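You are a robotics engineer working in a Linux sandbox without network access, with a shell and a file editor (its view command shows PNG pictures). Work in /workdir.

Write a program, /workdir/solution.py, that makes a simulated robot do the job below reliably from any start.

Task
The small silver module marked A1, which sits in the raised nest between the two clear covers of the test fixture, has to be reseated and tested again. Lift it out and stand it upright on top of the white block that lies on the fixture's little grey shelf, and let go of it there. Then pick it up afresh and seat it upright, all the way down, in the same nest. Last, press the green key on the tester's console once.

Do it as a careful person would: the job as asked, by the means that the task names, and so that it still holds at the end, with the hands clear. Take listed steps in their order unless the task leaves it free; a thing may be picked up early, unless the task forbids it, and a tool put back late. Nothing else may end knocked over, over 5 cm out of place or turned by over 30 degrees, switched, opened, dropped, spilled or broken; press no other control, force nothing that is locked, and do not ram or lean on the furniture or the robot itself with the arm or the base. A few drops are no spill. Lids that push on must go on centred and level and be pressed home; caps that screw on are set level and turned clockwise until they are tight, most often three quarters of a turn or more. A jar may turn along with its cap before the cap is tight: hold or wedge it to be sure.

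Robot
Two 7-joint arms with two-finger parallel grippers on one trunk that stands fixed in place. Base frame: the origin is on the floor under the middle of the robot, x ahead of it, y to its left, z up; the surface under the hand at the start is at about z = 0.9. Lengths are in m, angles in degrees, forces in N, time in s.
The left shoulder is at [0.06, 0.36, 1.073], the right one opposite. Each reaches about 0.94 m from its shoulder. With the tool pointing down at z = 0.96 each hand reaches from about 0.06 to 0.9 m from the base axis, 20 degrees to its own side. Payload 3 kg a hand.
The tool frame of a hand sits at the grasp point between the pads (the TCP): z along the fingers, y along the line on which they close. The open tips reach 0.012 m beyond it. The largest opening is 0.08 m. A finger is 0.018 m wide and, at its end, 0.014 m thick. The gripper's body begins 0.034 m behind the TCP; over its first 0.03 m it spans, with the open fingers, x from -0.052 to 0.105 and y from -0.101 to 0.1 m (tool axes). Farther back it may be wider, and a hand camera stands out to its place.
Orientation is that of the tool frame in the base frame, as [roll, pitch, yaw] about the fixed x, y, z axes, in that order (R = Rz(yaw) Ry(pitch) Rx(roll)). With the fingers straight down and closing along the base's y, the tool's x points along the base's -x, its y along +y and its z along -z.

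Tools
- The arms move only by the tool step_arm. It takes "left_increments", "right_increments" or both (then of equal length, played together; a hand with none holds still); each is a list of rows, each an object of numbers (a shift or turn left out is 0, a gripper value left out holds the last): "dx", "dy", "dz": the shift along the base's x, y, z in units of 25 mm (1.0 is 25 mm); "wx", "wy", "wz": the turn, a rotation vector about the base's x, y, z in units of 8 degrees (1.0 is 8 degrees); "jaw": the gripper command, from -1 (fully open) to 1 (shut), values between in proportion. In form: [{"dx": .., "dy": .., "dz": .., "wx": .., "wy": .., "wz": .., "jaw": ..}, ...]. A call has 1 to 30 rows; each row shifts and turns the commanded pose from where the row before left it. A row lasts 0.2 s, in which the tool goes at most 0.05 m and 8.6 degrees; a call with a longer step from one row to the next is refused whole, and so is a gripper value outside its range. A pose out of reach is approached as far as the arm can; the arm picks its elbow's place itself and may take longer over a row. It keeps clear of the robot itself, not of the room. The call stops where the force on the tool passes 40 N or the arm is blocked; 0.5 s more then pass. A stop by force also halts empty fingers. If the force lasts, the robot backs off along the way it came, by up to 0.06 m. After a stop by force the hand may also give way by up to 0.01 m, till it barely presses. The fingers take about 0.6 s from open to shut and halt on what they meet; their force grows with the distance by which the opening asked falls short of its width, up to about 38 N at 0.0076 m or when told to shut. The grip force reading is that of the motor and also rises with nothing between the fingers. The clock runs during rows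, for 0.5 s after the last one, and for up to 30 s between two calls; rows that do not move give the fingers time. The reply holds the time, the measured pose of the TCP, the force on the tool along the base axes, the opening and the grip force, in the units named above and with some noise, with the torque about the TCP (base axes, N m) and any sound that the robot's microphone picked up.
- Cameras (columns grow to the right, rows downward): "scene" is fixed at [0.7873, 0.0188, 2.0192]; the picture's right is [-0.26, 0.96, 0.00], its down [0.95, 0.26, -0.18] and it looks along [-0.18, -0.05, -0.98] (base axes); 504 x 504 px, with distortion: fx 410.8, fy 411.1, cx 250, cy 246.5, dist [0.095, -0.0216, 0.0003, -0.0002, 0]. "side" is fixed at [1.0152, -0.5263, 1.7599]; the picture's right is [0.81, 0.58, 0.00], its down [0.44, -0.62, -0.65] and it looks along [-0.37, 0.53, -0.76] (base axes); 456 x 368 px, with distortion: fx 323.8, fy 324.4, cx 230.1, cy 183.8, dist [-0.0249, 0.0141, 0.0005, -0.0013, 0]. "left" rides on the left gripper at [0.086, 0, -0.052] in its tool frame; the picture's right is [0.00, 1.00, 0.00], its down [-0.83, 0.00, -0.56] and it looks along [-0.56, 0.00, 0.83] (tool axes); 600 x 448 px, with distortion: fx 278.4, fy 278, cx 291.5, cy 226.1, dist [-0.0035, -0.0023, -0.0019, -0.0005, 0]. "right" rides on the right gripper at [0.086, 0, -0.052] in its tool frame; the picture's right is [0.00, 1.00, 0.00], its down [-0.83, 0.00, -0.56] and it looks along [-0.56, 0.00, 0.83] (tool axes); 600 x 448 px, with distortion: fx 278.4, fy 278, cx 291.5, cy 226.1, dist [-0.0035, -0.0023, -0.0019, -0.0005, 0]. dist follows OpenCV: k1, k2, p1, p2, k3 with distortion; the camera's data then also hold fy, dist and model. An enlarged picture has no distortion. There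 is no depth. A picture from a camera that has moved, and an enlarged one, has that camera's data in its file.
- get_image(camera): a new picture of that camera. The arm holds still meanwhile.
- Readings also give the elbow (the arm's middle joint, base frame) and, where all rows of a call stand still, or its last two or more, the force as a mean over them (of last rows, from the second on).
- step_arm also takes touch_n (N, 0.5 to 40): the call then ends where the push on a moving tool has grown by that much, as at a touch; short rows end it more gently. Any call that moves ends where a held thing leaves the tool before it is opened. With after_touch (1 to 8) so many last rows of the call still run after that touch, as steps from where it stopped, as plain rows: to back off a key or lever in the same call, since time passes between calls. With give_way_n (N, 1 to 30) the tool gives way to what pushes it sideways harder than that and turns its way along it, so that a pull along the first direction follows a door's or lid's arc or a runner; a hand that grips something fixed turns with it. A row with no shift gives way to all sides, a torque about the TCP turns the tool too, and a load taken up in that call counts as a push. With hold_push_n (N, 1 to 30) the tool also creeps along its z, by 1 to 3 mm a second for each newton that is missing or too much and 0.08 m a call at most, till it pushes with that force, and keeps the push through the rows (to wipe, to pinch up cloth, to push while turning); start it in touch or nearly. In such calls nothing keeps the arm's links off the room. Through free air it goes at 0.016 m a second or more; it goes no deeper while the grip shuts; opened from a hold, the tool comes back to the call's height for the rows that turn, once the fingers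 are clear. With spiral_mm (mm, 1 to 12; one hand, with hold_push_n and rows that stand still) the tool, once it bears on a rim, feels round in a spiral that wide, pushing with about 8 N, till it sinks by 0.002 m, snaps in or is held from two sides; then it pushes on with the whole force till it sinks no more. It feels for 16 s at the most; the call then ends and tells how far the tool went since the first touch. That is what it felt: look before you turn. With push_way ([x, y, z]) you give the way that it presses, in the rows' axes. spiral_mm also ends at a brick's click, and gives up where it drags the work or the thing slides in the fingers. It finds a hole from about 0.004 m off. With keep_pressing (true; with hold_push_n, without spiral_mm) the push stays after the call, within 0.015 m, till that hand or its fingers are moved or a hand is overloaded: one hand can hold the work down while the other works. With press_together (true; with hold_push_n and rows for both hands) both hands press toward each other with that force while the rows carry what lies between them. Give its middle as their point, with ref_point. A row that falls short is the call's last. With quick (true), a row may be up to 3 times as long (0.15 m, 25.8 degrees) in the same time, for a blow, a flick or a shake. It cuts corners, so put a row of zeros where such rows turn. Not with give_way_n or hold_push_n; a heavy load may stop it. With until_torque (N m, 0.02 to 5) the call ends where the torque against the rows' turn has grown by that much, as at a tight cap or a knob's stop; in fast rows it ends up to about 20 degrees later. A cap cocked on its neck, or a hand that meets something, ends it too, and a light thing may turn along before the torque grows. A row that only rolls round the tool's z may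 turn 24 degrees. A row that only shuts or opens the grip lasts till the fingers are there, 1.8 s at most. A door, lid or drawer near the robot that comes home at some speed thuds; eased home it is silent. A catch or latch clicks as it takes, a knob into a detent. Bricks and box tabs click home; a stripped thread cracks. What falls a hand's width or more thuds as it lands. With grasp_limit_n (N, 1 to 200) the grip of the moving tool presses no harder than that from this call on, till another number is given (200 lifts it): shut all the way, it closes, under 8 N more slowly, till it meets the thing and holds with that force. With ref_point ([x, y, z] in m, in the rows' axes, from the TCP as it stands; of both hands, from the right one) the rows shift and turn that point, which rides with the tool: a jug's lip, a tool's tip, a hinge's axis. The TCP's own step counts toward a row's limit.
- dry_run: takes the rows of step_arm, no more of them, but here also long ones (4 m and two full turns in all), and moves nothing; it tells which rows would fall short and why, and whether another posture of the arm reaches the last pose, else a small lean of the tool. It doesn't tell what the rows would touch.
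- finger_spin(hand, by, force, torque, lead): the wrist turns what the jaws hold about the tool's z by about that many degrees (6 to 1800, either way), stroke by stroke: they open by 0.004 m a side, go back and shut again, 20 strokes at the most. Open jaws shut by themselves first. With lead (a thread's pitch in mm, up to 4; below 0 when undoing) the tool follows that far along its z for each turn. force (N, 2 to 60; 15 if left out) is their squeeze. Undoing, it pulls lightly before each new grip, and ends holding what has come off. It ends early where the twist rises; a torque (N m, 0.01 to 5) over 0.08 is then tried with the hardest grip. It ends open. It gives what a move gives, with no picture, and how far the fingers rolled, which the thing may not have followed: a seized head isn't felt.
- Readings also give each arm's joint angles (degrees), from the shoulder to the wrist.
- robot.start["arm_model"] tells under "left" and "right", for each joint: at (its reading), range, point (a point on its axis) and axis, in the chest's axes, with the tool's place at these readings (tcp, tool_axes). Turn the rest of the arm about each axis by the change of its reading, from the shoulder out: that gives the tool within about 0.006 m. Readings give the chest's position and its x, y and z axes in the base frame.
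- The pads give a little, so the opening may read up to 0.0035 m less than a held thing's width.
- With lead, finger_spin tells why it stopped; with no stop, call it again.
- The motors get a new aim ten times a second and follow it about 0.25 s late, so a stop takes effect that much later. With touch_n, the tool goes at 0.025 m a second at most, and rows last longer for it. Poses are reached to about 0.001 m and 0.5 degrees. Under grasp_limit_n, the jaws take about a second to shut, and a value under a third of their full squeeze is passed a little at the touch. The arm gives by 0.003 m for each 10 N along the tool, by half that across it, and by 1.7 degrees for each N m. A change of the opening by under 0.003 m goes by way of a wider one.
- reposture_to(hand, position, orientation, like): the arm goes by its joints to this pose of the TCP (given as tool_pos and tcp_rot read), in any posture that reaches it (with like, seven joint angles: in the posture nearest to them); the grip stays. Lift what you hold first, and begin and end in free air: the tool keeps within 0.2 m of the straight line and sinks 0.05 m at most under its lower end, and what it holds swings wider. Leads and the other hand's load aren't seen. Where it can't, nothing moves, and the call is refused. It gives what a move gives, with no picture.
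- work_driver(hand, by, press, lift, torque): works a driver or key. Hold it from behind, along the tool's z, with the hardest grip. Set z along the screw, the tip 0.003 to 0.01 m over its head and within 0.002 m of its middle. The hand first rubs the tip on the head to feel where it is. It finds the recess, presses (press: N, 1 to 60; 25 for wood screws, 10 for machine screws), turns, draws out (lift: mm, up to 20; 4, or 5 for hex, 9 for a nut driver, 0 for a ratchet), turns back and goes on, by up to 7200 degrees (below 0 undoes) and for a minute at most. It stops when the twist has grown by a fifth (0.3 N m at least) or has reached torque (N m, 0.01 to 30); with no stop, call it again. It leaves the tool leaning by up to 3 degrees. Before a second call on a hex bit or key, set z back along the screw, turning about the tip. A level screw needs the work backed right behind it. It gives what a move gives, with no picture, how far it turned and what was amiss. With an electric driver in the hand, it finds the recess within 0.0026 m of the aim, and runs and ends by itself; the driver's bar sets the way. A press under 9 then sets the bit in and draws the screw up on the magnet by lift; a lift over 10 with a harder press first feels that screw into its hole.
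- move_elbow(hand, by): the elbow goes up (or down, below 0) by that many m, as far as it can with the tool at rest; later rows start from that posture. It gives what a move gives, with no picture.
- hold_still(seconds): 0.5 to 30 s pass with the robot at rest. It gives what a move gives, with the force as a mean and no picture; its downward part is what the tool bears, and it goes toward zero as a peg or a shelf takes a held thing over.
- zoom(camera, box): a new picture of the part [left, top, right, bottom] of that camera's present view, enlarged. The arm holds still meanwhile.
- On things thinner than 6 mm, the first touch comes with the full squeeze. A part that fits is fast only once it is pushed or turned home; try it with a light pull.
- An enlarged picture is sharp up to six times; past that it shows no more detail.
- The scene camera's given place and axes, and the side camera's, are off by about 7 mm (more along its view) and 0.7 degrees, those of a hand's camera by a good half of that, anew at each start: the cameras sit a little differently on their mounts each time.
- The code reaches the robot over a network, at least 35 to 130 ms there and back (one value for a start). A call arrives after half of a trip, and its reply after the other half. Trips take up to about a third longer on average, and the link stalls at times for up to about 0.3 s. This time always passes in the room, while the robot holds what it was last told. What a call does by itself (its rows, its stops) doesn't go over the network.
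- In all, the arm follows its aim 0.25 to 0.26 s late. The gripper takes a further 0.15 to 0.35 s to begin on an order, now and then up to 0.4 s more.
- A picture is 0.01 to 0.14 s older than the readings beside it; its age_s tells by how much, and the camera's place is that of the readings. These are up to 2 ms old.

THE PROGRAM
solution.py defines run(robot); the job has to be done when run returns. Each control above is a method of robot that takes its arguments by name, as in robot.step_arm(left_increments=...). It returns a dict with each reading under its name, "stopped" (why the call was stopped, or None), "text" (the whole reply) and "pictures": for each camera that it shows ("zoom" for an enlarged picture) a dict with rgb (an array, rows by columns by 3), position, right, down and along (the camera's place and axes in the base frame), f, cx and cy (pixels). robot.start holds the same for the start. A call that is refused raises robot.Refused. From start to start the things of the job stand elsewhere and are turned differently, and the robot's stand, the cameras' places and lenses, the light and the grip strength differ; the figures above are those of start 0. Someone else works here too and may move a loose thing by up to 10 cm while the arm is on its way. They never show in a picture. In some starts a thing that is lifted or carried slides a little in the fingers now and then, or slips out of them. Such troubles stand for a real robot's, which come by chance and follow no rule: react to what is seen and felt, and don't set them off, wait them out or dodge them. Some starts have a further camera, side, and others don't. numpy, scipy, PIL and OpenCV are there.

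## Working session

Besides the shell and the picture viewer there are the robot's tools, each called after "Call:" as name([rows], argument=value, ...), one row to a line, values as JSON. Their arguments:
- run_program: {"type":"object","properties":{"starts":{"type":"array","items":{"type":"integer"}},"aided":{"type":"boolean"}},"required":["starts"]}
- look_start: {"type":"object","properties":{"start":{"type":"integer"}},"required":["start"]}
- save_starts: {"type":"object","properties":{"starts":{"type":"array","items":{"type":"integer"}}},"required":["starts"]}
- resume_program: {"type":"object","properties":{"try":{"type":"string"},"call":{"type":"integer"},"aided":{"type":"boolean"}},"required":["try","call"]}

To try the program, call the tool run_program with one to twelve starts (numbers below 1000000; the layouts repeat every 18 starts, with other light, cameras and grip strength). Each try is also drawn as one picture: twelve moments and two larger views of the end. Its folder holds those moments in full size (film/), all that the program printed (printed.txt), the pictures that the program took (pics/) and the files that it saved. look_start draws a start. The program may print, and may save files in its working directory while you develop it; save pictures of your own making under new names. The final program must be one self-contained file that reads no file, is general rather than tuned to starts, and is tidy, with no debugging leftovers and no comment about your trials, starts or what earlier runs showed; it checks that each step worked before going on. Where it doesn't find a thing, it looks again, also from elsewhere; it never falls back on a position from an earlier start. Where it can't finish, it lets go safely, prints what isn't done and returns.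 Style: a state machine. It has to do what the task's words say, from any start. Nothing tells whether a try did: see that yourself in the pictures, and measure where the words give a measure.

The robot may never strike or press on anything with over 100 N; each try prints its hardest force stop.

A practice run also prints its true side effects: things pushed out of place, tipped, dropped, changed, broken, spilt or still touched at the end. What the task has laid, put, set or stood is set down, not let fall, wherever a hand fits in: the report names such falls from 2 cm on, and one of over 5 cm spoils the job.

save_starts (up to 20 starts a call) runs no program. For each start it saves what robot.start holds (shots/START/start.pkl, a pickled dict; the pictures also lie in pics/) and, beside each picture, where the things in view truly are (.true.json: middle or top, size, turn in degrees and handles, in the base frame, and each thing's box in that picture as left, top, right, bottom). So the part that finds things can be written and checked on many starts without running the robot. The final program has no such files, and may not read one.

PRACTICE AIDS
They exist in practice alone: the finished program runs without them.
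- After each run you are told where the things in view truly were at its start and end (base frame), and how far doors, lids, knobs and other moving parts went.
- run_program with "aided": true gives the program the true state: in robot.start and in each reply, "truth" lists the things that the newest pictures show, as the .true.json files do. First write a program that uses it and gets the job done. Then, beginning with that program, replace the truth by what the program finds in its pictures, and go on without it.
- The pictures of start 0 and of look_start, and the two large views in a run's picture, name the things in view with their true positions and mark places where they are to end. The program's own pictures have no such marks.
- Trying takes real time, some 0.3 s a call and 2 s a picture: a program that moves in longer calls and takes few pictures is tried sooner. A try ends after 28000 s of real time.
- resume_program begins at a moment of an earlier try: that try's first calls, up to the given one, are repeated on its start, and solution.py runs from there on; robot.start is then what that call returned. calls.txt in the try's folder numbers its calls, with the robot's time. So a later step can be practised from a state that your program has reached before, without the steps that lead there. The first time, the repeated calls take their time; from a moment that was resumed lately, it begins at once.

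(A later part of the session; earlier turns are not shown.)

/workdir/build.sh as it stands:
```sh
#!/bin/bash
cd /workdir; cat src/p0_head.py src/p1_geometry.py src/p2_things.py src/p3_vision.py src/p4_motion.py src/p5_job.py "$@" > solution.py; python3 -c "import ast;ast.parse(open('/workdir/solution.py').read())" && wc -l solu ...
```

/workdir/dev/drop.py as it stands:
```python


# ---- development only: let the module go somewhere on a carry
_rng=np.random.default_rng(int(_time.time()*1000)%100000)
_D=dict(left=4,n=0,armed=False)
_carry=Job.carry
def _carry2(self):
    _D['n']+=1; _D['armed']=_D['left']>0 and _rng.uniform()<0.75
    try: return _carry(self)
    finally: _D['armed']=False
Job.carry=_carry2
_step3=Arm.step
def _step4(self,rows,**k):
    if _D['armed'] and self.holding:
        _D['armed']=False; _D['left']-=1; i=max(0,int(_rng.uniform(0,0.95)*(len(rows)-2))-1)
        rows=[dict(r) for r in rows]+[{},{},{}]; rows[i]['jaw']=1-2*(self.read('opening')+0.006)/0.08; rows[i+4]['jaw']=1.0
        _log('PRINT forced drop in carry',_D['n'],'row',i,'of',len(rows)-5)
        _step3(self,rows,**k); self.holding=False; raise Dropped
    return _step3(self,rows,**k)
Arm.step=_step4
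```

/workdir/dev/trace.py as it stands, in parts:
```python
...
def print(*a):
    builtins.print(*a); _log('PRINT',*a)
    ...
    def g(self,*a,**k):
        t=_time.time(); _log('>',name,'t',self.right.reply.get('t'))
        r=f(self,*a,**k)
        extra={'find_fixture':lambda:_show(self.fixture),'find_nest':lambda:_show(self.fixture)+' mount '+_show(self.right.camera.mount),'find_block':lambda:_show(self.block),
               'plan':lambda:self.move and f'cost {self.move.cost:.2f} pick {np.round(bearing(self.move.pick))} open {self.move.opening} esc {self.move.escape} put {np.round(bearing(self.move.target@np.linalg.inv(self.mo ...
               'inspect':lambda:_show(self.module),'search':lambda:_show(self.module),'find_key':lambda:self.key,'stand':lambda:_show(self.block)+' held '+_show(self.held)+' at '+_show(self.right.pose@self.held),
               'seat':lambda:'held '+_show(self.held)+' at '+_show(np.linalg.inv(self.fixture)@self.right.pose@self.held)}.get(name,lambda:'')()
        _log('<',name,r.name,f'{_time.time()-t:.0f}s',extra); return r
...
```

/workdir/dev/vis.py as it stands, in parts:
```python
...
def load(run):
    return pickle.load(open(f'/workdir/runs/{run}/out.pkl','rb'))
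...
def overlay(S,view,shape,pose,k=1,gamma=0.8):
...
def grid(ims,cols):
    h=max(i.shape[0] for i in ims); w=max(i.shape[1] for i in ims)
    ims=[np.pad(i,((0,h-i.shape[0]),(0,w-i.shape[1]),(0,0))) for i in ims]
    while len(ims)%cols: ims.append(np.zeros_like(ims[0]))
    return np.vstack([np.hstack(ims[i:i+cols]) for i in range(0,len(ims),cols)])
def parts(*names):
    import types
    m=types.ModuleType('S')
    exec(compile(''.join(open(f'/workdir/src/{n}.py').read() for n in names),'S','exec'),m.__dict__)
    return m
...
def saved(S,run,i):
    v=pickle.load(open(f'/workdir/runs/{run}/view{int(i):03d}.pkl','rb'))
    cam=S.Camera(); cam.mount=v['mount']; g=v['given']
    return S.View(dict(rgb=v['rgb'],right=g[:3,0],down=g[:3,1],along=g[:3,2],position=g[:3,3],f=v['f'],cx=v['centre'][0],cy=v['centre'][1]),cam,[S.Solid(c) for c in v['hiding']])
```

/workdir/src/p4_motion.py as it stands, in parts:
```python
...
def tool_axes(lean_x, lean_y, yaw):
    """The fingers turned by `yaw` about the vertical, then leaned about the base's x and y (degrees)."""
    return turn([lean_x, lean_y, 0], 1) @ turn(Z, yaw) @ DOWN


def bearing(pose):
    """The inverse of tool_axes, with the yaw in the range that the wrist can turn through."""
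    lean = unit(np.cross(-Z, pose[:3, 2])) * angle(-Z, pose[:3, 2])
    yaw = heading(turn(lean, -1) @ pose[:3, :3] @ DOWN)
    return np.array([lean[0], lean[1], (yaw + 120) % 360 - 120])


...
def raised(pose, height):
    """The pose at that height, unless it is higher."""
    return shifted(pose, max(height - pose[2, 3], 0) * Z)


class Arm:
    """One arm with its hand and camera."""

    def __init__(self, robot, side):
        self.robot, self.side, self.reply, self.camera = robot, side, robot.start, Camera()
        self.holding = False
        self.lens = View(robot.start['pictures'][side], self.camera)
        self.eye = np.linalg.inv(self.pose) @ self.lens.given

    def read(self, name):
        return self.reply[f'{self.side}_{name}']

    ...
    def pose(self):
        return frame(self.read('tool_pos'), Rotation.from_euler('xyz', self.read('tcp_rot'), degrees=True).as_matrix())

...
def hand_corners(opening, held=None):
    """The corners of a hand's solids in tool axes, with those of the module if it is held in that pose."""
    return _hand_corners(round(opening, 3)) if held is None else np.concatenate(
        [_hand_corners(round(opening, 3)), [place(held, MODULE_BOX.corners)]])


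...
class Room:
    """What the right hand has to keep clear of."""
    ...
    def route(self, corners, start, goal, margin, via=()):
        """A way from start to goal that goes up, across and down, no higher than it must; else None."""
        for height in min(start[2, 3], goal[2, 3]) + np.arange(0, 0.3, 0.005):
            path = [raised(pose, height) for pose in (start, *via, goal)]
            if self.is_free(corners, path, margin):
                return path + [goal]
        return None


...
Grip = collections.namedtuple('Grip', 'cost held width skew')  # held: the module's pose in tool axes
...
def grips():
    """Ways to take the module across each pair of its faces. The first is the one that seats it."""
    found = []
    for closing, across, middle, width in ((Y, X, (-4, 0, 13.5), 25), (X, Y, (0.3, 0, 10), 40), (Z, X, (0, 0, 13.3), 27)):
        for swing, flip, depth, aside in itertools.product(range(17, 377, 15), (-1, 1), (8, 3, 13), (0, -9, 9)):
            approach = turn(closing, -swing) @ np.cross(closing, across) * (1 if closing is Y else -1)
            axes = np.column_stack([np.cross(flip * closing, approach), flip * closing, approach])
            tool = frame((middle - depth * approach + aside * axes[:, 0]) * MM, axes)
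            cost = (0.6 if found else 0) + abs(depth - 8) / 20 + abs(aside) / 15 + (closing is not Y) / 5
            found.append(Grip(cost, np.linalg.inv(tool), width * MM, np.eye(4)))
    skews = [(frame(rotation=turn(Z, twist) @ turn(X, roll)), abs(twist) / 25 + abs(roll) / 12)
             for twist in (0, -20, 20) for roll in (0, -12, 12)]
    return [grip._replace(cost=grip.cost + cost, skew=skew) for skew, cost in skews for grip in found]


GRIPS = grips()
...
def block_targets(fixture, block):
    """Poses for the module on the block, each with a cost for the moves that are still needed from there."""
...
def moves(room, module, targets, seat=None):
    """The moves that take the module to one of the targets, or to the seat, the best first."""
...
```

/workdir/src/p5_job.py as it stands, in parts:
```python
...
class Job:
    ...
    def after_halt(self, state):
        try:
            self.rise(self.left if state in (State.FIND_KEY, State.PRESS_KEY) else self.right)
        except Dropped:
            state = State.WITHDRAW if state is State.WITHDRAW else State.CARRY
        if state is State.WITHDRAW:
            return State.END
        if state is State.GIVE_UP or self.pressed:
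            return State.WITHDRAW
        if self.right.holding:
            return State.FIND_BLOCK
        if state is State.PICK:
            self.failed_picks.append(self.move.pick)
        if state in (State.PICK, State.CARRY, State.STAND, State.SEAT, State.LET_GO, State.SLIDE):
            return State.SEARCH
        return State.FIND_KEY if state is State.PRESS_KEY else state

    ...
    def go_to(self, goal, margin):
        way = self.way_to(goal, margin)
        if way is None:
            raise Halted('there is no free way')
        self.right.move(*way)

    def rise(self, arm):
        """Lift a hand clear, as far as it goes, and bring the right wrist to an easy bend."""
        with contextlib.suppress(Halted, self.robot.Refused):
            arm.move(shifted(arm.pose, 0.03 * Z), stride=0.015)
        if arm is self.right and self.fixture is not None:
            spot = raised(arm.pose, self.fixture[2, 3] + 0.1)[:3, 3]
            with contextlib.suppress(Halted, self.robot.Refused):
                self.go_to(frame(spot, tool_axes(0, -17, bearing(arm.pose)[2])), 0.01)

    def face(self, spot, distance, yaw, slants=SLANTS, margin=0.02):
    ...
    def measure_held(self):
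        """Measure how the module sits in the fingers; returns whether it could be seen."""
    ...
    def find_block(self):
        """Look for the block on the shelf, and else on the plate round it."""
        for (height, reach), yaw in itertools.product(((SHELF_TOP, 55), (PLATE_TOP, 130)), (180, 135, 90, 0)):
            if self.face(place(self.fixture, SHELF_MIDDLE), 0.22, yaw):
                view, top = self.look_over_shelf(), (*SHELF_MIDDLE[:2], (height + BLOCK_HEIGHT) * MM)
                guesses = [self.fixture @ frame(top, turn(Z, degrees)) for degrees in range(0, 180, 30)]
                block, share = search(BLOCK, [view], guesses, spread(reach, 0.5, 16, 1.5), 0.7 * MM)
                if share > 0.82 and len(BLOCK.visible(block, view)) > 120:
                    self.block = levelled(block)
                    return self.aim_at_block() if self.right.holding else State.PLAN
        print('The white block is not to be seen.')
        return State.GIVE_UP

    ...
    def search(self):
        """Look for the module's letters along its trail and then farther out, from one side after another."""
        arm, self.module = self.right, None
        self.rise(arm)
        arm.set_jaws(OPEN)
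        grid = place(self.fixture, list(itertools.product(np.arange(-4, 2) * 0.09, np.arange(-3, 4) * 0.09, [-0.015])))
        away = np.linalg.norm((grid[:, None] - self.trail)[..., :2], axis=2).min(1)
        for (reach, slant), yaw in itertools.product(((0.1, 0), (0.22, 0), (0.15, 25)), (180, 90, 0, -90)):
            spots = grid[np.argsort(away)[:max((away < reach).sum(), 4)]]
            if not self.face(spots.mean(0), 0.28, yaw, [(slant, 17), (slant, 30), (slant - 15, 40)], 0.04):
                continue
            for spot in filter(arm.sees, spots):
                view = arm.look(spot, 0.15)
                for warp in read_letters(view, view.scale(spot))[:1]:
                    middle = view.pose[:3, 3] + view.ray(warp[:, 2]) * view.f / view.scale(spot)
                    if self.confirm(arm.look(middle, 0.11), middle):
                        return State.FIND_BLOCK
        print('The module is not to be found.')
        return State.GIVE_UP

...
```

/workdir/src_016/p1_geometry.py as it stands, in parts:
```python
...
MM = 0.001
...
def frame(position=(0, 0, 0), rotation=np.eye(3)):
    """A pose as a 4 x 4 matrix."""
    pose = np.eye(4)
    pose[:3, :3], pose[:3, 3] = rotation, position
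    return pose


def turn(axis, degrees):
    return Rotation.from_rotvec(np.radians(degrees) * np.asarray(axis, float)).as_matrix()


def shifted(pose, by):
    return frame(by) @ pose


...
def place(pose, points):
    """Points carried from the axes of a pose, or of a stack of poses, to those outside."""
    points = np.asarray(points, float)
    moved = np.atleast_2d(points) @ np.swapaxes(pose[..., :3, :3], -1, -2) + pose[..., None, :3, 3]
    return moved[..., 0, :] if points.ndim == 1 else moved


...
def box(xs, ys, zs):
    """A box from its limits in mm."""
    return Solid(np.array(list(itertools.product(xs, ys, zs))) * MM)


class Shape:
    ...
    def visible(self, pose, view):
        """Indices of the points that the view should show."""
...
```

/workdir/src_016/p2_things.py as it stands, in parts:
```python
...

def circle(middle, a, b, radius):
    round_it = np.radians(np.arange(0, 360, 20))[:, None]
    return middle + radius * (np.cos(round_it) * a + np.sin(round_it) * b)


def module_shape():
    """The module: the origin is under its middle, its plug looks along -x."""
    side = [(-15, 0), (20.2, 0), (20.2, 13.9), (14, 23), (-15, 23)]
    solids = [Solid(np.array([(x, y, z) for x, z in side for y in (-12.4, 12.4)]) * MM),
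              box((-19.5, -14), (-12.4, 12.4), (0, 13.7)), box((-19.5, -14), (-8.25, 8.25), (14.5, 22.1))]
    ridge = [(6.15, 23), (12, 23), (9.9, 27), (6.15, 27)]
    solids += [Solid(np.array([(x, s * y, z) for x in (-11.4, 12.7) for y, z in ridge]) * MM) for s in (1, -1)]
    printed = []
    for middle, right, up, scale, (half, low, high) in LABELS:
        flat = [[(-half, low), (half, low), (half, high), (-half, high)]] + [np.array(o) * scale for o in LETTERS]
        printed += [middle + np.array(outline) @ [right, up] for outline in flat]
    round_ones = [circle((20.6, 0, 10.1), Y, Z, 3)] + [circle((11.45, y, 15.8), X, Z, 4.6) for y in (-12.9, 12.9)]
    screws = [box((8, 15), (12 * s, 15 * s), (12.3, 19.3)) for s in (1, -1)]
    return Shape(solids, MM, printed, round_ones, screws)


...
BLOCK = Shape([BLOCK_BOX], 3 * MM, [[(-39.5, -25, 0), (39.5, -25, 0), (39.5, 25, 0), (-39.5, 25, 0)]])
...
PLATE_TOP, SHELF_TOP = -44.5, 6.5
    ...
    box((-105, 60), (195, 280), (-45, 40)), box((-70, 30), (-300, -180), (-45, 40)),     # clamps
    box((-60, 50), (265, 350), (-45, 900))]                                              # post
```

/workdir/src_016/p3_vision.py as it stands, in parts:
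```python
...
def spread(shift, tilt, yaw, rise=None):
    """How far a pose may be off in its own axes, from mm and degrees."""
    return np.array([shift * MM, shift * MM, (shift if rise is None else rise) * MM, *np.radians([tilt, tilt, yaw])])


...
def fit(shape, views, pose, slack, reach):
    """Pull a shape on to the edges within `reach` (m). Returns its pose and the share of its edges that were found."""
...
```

```bash
cd /workdir && sed -n 40,80p dev/vis.py; cat > dev/t17.py <<'EOF'
import sys; sys.path.insert(0,'/workdir/dev')
from vis import *
S=parts('p0_head','p1_geometry','p2_things','p3_vision')
ims=[]
for run,k in (('018_start2',45),('018_start2',46),('018_start2',48),('018_start2',49)):
    v=saved(S,run,k)
    b=S.frame([.6493,-.1792,.9724],S.turn(S.Z,90.6))
    p,s=S.fit(S.BLOCK,[v],b,S.spread(3,.5,3,1.5),.003); print(k,s,len(S.BLOCK.visible(p,v)))
    ims.append(overlay(S,v,S.BLOCK,p,1))
cv2.imwrite('/tmp/v.png',cv2.resize(grid(ims,2),None,fx=1300/2/ims[0].shape[1],fy=1300/2/ims[0].shape[1],interpolation=cv2.INTER_AREA))
EOF
python3 dev/t17.py
```

```text
    return m
def show(T):
    from scipy.spatial.transform import Rotation as R
    return f"{np.round(T[:3,3]*1000,2)} {np.round(R.from_matrix(T[:3,:3]).as_euler('xyz',degrees=True),2)}"
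def tool(S,p):
    A=np.column_stack([p['right'],p['down'],p['along']]); C=S.frame([0.086,0,-0.052],np.column_stack([[0,1,0],[-0.8265,0,-0.563],[-0.563,0,0.8265]]))
    return S.frame(p['position'],A)@np.linalg.inv(C)
def mkview(S,r,cam,opening,extra=()):
    p=pic(r) if 'pictures' in r else r
    T=tool(S,p)
    return S.View(p,cam,[s.at(T) for s in S.hand_solids(opening)[:4]]+list(extra))
def saved(S,run,i):
    v=pickle.load(open(f'/workdir/runs/{run}/view{int(i):03d}.pkl','rb'))
    cam=S.Camera(); cam.mount=v['mount']; g=v['given']
    return S.View(dict(rgb=v['rgb'],right=g[:3,0],down=g[:3,1],along=g[:3,2],position=g[:3,3],f=v['f'],cx=v['centre'][0],cy=v['centre'][1]),cam,[S.Solid(c) for c in v['hiding']])
45 0.7693814623431847 242
46 0.6682908951013501 248
48 0.4910124675531937 248
49 0.7665431685069216 242
```

View /tmp/v.png

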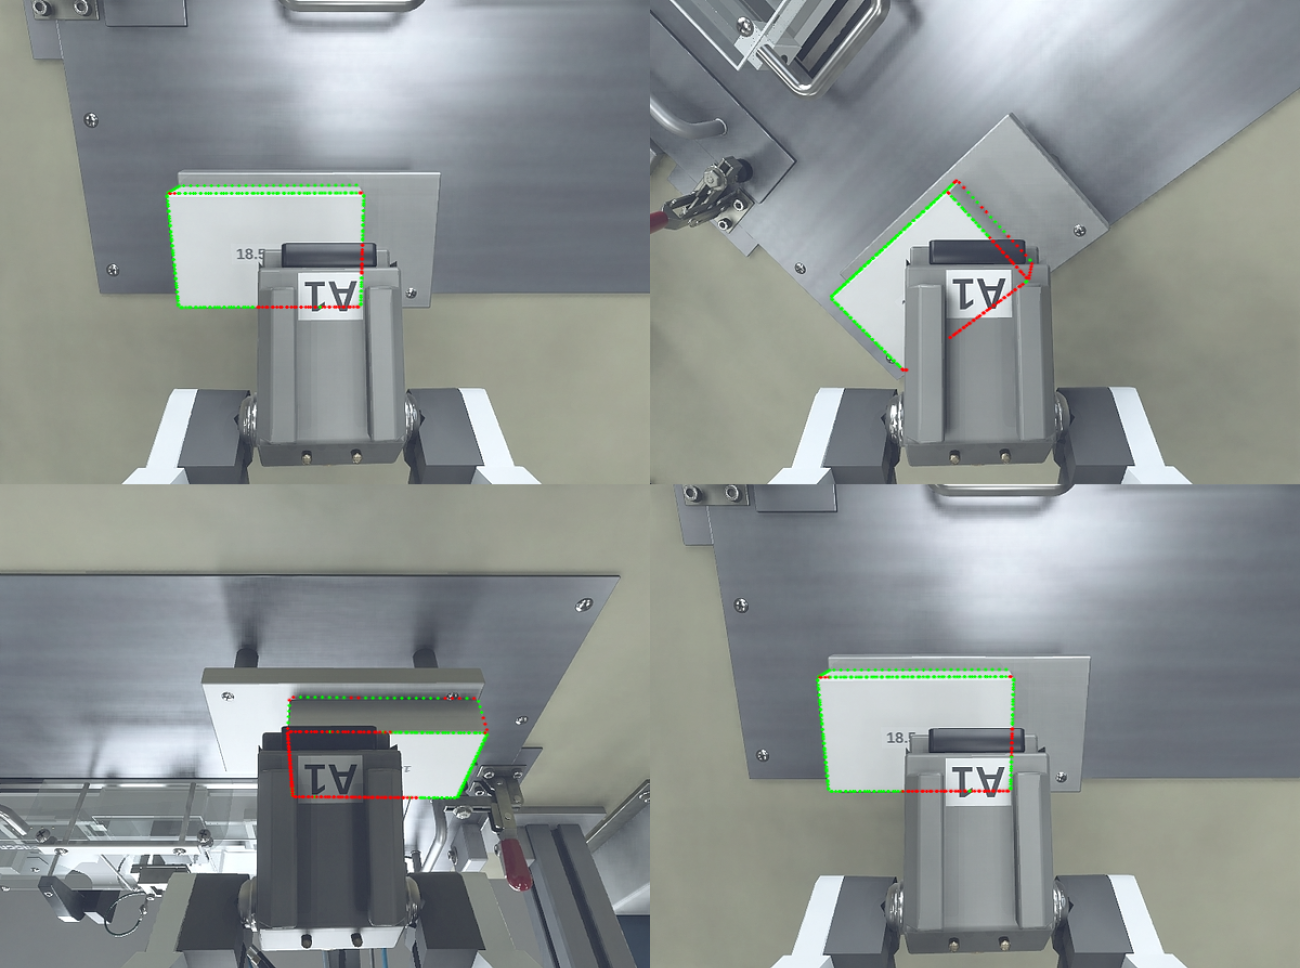

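```bash
cd /workdir && python3 - <<'EOF'
import cv2,json,glob,numpy as np
a=cv2.imread('start0/pics/000_side.png'); b=cv2.imread('start0/pics/000_scene.png')
a=cv2.resize(a,None,fx=1.7,fy=1.7,interpolation=cv2.INTER_CUBIC); b=cv2.resize(b,(a.shape[0],a.shape[0]),interpolation=cv2.INTER_CUBIC)
cv2.imwrite('/tmp/v.png',np.hstack([a,b]))
for k in range(18):
    f=glob.glob(f'shots/{k}/pics/*scene*.true.json') or glob.glob(f'shots/{k}/*scene*.true.json')
    t=json.load(open(f[0])); t=t if isinstance(t,list) else t.get('things',t)
    d={}
    for e in t:
        n=e.get('name'); p=e.get('middle') or e.get('top')
        if n in('green test key','red emergency stop','black module tray','white setting block') or (n=='small silver module' and p[1]<0): d[n.split()[0]]=np.round(p,3).tolist()
    print(k,d)
EOF
```

```text
Traceback (most recent call last):
  File "<stdin>", line 11, in <module>
TypeError: 'NoneType' object is not subscriptable
```

```bash
cd /workdir && python3 - <<'EOF'
import json,glob,numpy as np
for k in range(18):
    f=glob.glob(f'shots/{k}/pics/*scene*.true.json')
    t=json.load(open(f[0]))
    if k==0: print(str(t)[:400])
    t=t if isinstance(t,list) else t.get('things',t)
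    d={}
    for e in t:
        n=e.get('name'); p=next((v for kk,v in e.items() if 'middle' in kk or 'top' in kk),None)
        if p is None: continue
        if n in('green test key','red emergency stop','black module tray') or (n=='small silver module' and p[1]<0): d[n.split()[0]]=np.round(p,3).tolist()
    print(k,d)
EOF
```

```text
{'time_s': 0.0, 'things': [{'name': 'small silver module', 'centre': [0.848, -0.329, 0.96], 'size': [0.032, 0.04, 0.028], 'yaw': 90.0, 'tilt': 0, 'foot_top_z': [0.946, 0.974], 'box': [104, 301, 121, 319]}, {'name': 'white setting block', 'centre': [0.649, -0.179, 0.964], 'size': [0.079, 0.05, 0.018], 'yaw': 90.0, 'tilt': 0, 'foot_top_z': [0.955, 0.973], 'box': [175, 236, 210, 263]}, {'name': 'gree
0 {}
1 {'black': [0.9, 0.912]}
2 {'black': [0.9, 0.912]}
3 {'black': [0.9, 0.912]}
4 {'black': [0.9, 0.912]}
5 {}
6 {'black': [0.9, 0.912]}
7 {'black': [0.9, 0.912]}
8 {'black': [0.9, 0.912]}
9 {'black': [0.9, 0.912]}
10 {}
11 {'black': [0.9, 0.912]}
12 {'black': [0.9, 0.912]}
13 {'black': [0.9, 0.912]}
14 {'black': [0.9, 0.912]}
15 {'black': [0.9, 0.912]}
16 {}
17 {'black': [0.9, 0.912]}
```

View /tmp/v.png

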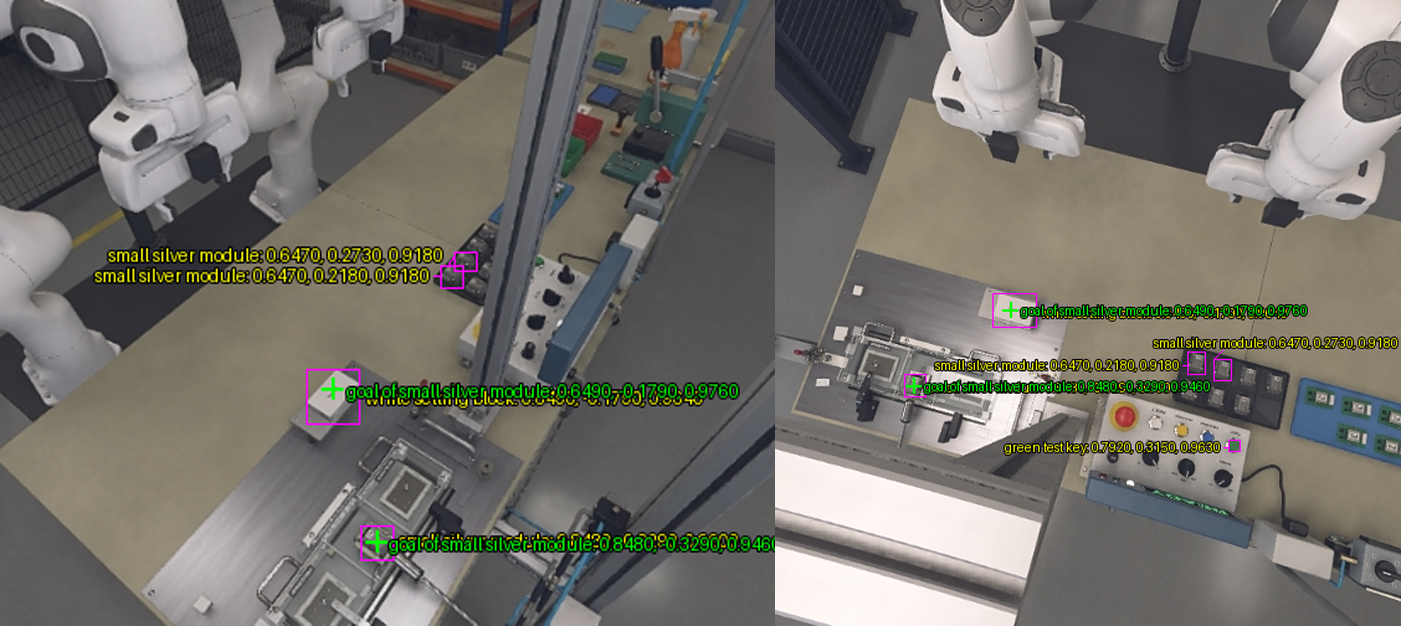

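```bash
cd /workdir && python3 - <<'EOF'
import json,glob,numpy as np
for k in range(18):
    d={}
    for f in glob.glob(f'shots/{k}/pics/*.true.json'):
      for e in json.load(open(f))['things']:
        n=e['name']; p=e.get('centre')
        if n in('green test key','red emergency stop','black module tray') or (n=='small silver module' and p[1]<0): d[n.split()[0]]=np.array(p)
    print(k,d['small'],{n:np.round((p-d['small'])*1000).tolist() for n,p in sorted(d.items()) if n!='small'})
EOF
```

```text
0 [ 0.848 -0.329  0.96 ] {'green': [-56.0, 644.0, 3.0]}
1 [ 0.848 -0.329  0.96 ] {'black': [-213.0, 608.0, -54.0], 'green': [-56.0, 644.0, 3.0]}
2 [ 0.848 -0.329  0.96 ] {'black': [-213.0, 661.0, -54.0], 'green': [-56.0, 644.0, 3.0], 'red': [-51.0, 423.0, 26.0]}
3 [ 0.848 -0.329  0.96 ] {'black': [-170.0, 629.0, -54.0], 'green': [-56.0, 644.0, 3.0]}
4 [ 0.848 -0.329  0.96 ] {'black': [-213.0, 654.0, -54.0], 'green': [-56.0, 644.0, 3.0], 'red': [-51.0, 423.0, 26.0]}
5 [ 0.898 -0.329  0.96 ] {'green': [-56.0, 644.0, 3.0]}
6 [ 0.848 -0.329  0.96 ] {'black': [-213.0, 655.0, -54.0], 'green': [-56.0, 644.0, 3.0], 'red': [-51.0, 423.0, 26.0]}
7 [ 0.848 -0.329  0.96 ] {'black': [-213.0, 600.0, -54.0], 'green': [-56.0, 644.0, 3.0]}
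8 [ 0.848 -0.329  0.96 ] {'black': [-164.0, 629.0, -54.0], 'green': [-56.0, 644.0, 3.0]}
9 [ 0.848 -0.329  0.96 ] {'black': [-230.0, 629.0, -54.0], 'green': [-56.0, 644.0, 3.0]}
10 [ 0.848 -0.329  0.96 ] {'green': [-56.0, 644.0, 3.0]}
11 [ 0.898 -0.329  0.96 ] {'black': [-213.0, 600.0, -54.0], 'green': [-56.0, 644.0, 3.0]}
12 [ 0.898 -0.329  0.96 ] {'black': [-169.0, 629.0, -54.0], 'green': [-56.0, 644.0, 3.0], 'red': [-51.0, 423.0, 26.0]}
13 [ 0.848 -0.329  0.96 ] {'black': [-183.0, 629.0, -54.0], 'green': [-56.0, 644.0, 3.0]}
14 [ 0.848 -0.329  0.96 ] {'black': [-213.0, 606.0, -54.0], 'green': [-56.0, 644.0, 3.0], 'red': [-51.0, 423.0, 26.0]}
15 [ 0.848 -0.329  0.96 ] {'black': [-213.0, 609.0, -54.0], 'green': [-56.0, 644.0, 3.0], 'red': [-51.0, 423.0, 26.0]}
16 [ 0.898 -0.329  0.96 ] {'green': [-56.0, 644.0, 3.0]}
17 [ 0.848 -0.279  0.96 ] {'black': [-163.0, 629.0, -54.0], 'green': [-56.0, 644.0, 3.0], 'red': [-51.0, 423.0, 26.0]}
```

```bash
cd /workdir && python3 - <<'EOF'
def edit(p,*pairs):
    s=open(p).read()
    for a,b in pairs:
        assert s.count(a)==1,(a,s.count(a)); s=s.replace(a,b)
    open(p,'w').write(s)
edit('src/p2_things.py',
("""    box((-60, 50), (265, 350), (-45, 900))]                                              # post
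""","""    box((-60, 50), (265, 350), (-45, 900)),                                              # post
    box((-100, 200), (365, 750), (-100, 55)), box((-300, -100), (480, 900), (-100, -10))]  # console, tray
"""),
("""def circle(""","""SCREW = np.array([11.45, 0, 15.8])  # on the line through the two screws in the module's sides


def circle("""),
("""[circle((11.45, y, 15.8), X, Z, 4.6) for y in (-12.9, 12.9)]""","""[circle(SCREW + y * Y, X, Z, 4.6) for y in (-12.9, 12.9)]"""),
)
s=open('src/p2_things.py').read().replace("3.95))]\n\n\nSCREW","3.95))]\nSCREW"); open('src/p2_things.py','w').write(s)
edit('src/p4_motion.py',
("""class Arm:
""","""def eased(pose):
    \"\"\"The pose with the fingers leaning a little forward, which is easy on the wrist.\"\"\"
    return frame(pose[:3, 3], tool_axes(0, -17, bearing(pose)[2]))


class Arm:
"""),
("""        for height in min(start[2, 3], goal[2, 3]) + np.arange(0, 0.3, 0.005):
            path = [raised(pose, height) for pose in (start, *via, goal)]
""","""        heights = min(start[2, 3], goal[2, 3]) + np.arange(0, 0.3, 0.005)
        for middle, height in itertools.product((via, (eased(start), eased(goal))), heights):
            path = [raised(pose, height) for pose in (start, *middle, goal)]
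"""),
("""            cost = (0.6 if found else 0) + abs(depth - 8) / 20 + abs(aside) / 15 + (closing is not Y) / 5
            found.append(Grip(cost, np.linalg.inv(tool), width * MM, np.eye(4)))
""","""            held = np.linalg.inv(tool)
            screw = place(held, SCREW * MM) / MM
            swivels = closing is Y and abs(screw[0]) < 12 and screw[2] < 15  # the pads would bear on the screws
            cost = (0.6 if found else 0) + abs(depth - 8) / 20 + abs(aside) / 15 + (closing is not Y) / 5 + swivels
            found.append(Grip(cost, held, width * MM, np.eye(4)))
"""),
)
edit('src/p5_job.py',
("""            spot = raised(arm.pose, self.fixture[2, 3] + 0.1)[:3, 3]
            with contextlib.suppress(Halted, self.robot.Refused):
                self.go_to(frame(spot, tool_axes(0, -17, bearing(arm.pose)[2])), 0.01)
""","""            with contextlib.suppress(Halted, self.robot.Refused):
                self.go_to(eased(raised(arm.pose, self.fixture[2, 3] + 0.1)), 0.01)
"""),
("""        for (height, reach), yaw in itertools.product(((SHELF_TOP""","""        if self.right.holding:
            self.measure_held()
        for (height, reach), yaw in itertools.product(((SHELF_TOP"""),
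("""                if share > 0.82 and len(BLOCK.visible(block, view)) > 120:
""","""                unmoved = self.block is not None and np.linalg.norm((block - self.block)[:3, 3]) < 0.003
                if share > (0.65 if unmoved else 0.82) and len(BLOCK.visible(block, view)) > 120:
"""),
("""        grid = place(self.fixture, list(itertools.product(np.arange(-4, 2) * 0.09, np.arange(-3, 4) * 0.09, [-0.015])))
        away = np.linalg.norm((grid[:, None] - self.trail)[..., :2], axis=2).min(1)
        for (reach, slant), yaw in itertools.product(((0.1, 0), (0.22, 0), (0.15, 25)), (180, 90, 0, -90)):
            spots = grid[np.argsort(away)[:max((away < reach).sum(), 4)]]
            if not""","""        grid = place(self.fixture, list(itertools.product(np.arange(-5, 2) * 0.09, np.arange(-3, 6) * 0.09, [-0.015])))
        away = np.linalg.norm((grid[:, None] - self.trail)[..., :2], axis=2).min(1)
        areas = [(grid[np.argsort(away)[:max((away < reach).sum(), 4)]], slant)
                 for reach, slant in ((0.1, 0), (0.22, 0), (0.15, 25))]
        areas += [(grid[np.linalg.norm(grid - place(self.fixture, spot), axis=1) < 0.17], 0) for spot in OUTSKIRTS]
        for (spots, slant), yaw in itertools.product(areas, (180, 90, 0, -90)):
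            if not"""),
("""HOVER = ""","""OUTSKIRTS = [(-0.28, 0.34, 0), (-0.38, 0.1, 0), (-0.3, -0.16, 0)]  # where else a fallen module is looked for
HOVER = """),
)
EOF
cat > dev/t18.py <<'EOF'
import sys; sys.path.insert(0,'/workdir/dev')
from vis import *
S=parts('p0_head','p1_geometry','p2_things','p3_vision','p4_motion')
print(S.GRIPS[0].cost,S.place(S.GRIPS[0].held,S.SCREW*.001), [round(g.cost,2) for g in S.GRIPS[:20]])
fx=S.frame([.8479,-.3291,.9475]); bl=S.frame([.6493,-.1792,.9724],S.turn(S.Z,90.6)); room=S.Room(fx,bl)
m=S.frame([.649,-.1959,.994],S.Rotation.from_euler('xyz',[165.3,-88.2,103.6],degrees=True).as_matrix())
for mv,_ in zip(S.moves(room,m,[t for t in S.block_targets(fx,bl)],fx),range(5)):
    put=mv.target@np.linalg.inv(mv.grip.held)
    r=room.route(S.hand_corners(mv.grip.width,mv.grip.held),S.shifted(mv.pick,.02*S.Z),S.shifted(put,.036*S.Z),.008)
    print(round(mv.cost,2),np.round(S.bearing(mv.pick)),np.round(S.bearing(put)),mv.grip.width,np.round(S.place(mv.grip.held,S.SCREW*.001)*1000),r and [round(p[2,3],3) for p in r])
EOF
python3 dev/t18.py
```

```text
0.0 [0.01544736 0.         0.01031764] [np.float64(0.0), np.float64(1.2), np.float64(2.2), np.float64(0.85), np.float64(1.45), np.float64(2.45), np.float64(0.85), np.float64(1.45), np.float64(1.45), np.float64(0.6), np.float64(2.2), np.float64(1.2), np.float64(0.85), np.float64(2.45), np.float64(1.45), np.float64(0.85), np.float64(1.45), np.float64(1.45), np.float64(0.6), np.float64(1.2)]
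4.95 [-64.   1.  89.] [  0.  28. 180.] 0.025 [13.  0. -1.] [np.float64(1.013), np.float64(1.013), np.float64(1.029), np.float64(1.029), np.float64(1.029)]
4.95 [-64.   1. -91.] [ 0. 28.  0.] 0.025 [-13.   0.  -1.] [np.float64(1.013), np.float64(1.013), np.float64(1.029), np.float64(1.029), np.float64(1.029)]
5.2 [-64.   1.  89.] [  0.  28. 180.] 0.025 [13.  0.  4.] [np.float64(1.02), np.float64(1.02), np.float64(1.034), np.float64(1.034), np.float64(1.034)]
5.2 [-64.   1. -91.] [ 0. 28.  0.] 0.025 [-13.   0.   4.] [np.float64(1.02), np.float64(1.02), np.float64(1.034), np.float64(1.034), np.float64(1.034)]
5.28 [-64.   1.  89.] [ 14.  24. 150.] 0.025 [13.  0. -1.] [np.float64(1.013), np.float64(1.029), np.float64(1.029)]
```

```bash
cd /workdir && ./build.sh dev/trace.py dev/drop.py
```

```text
1344 solution.py
```

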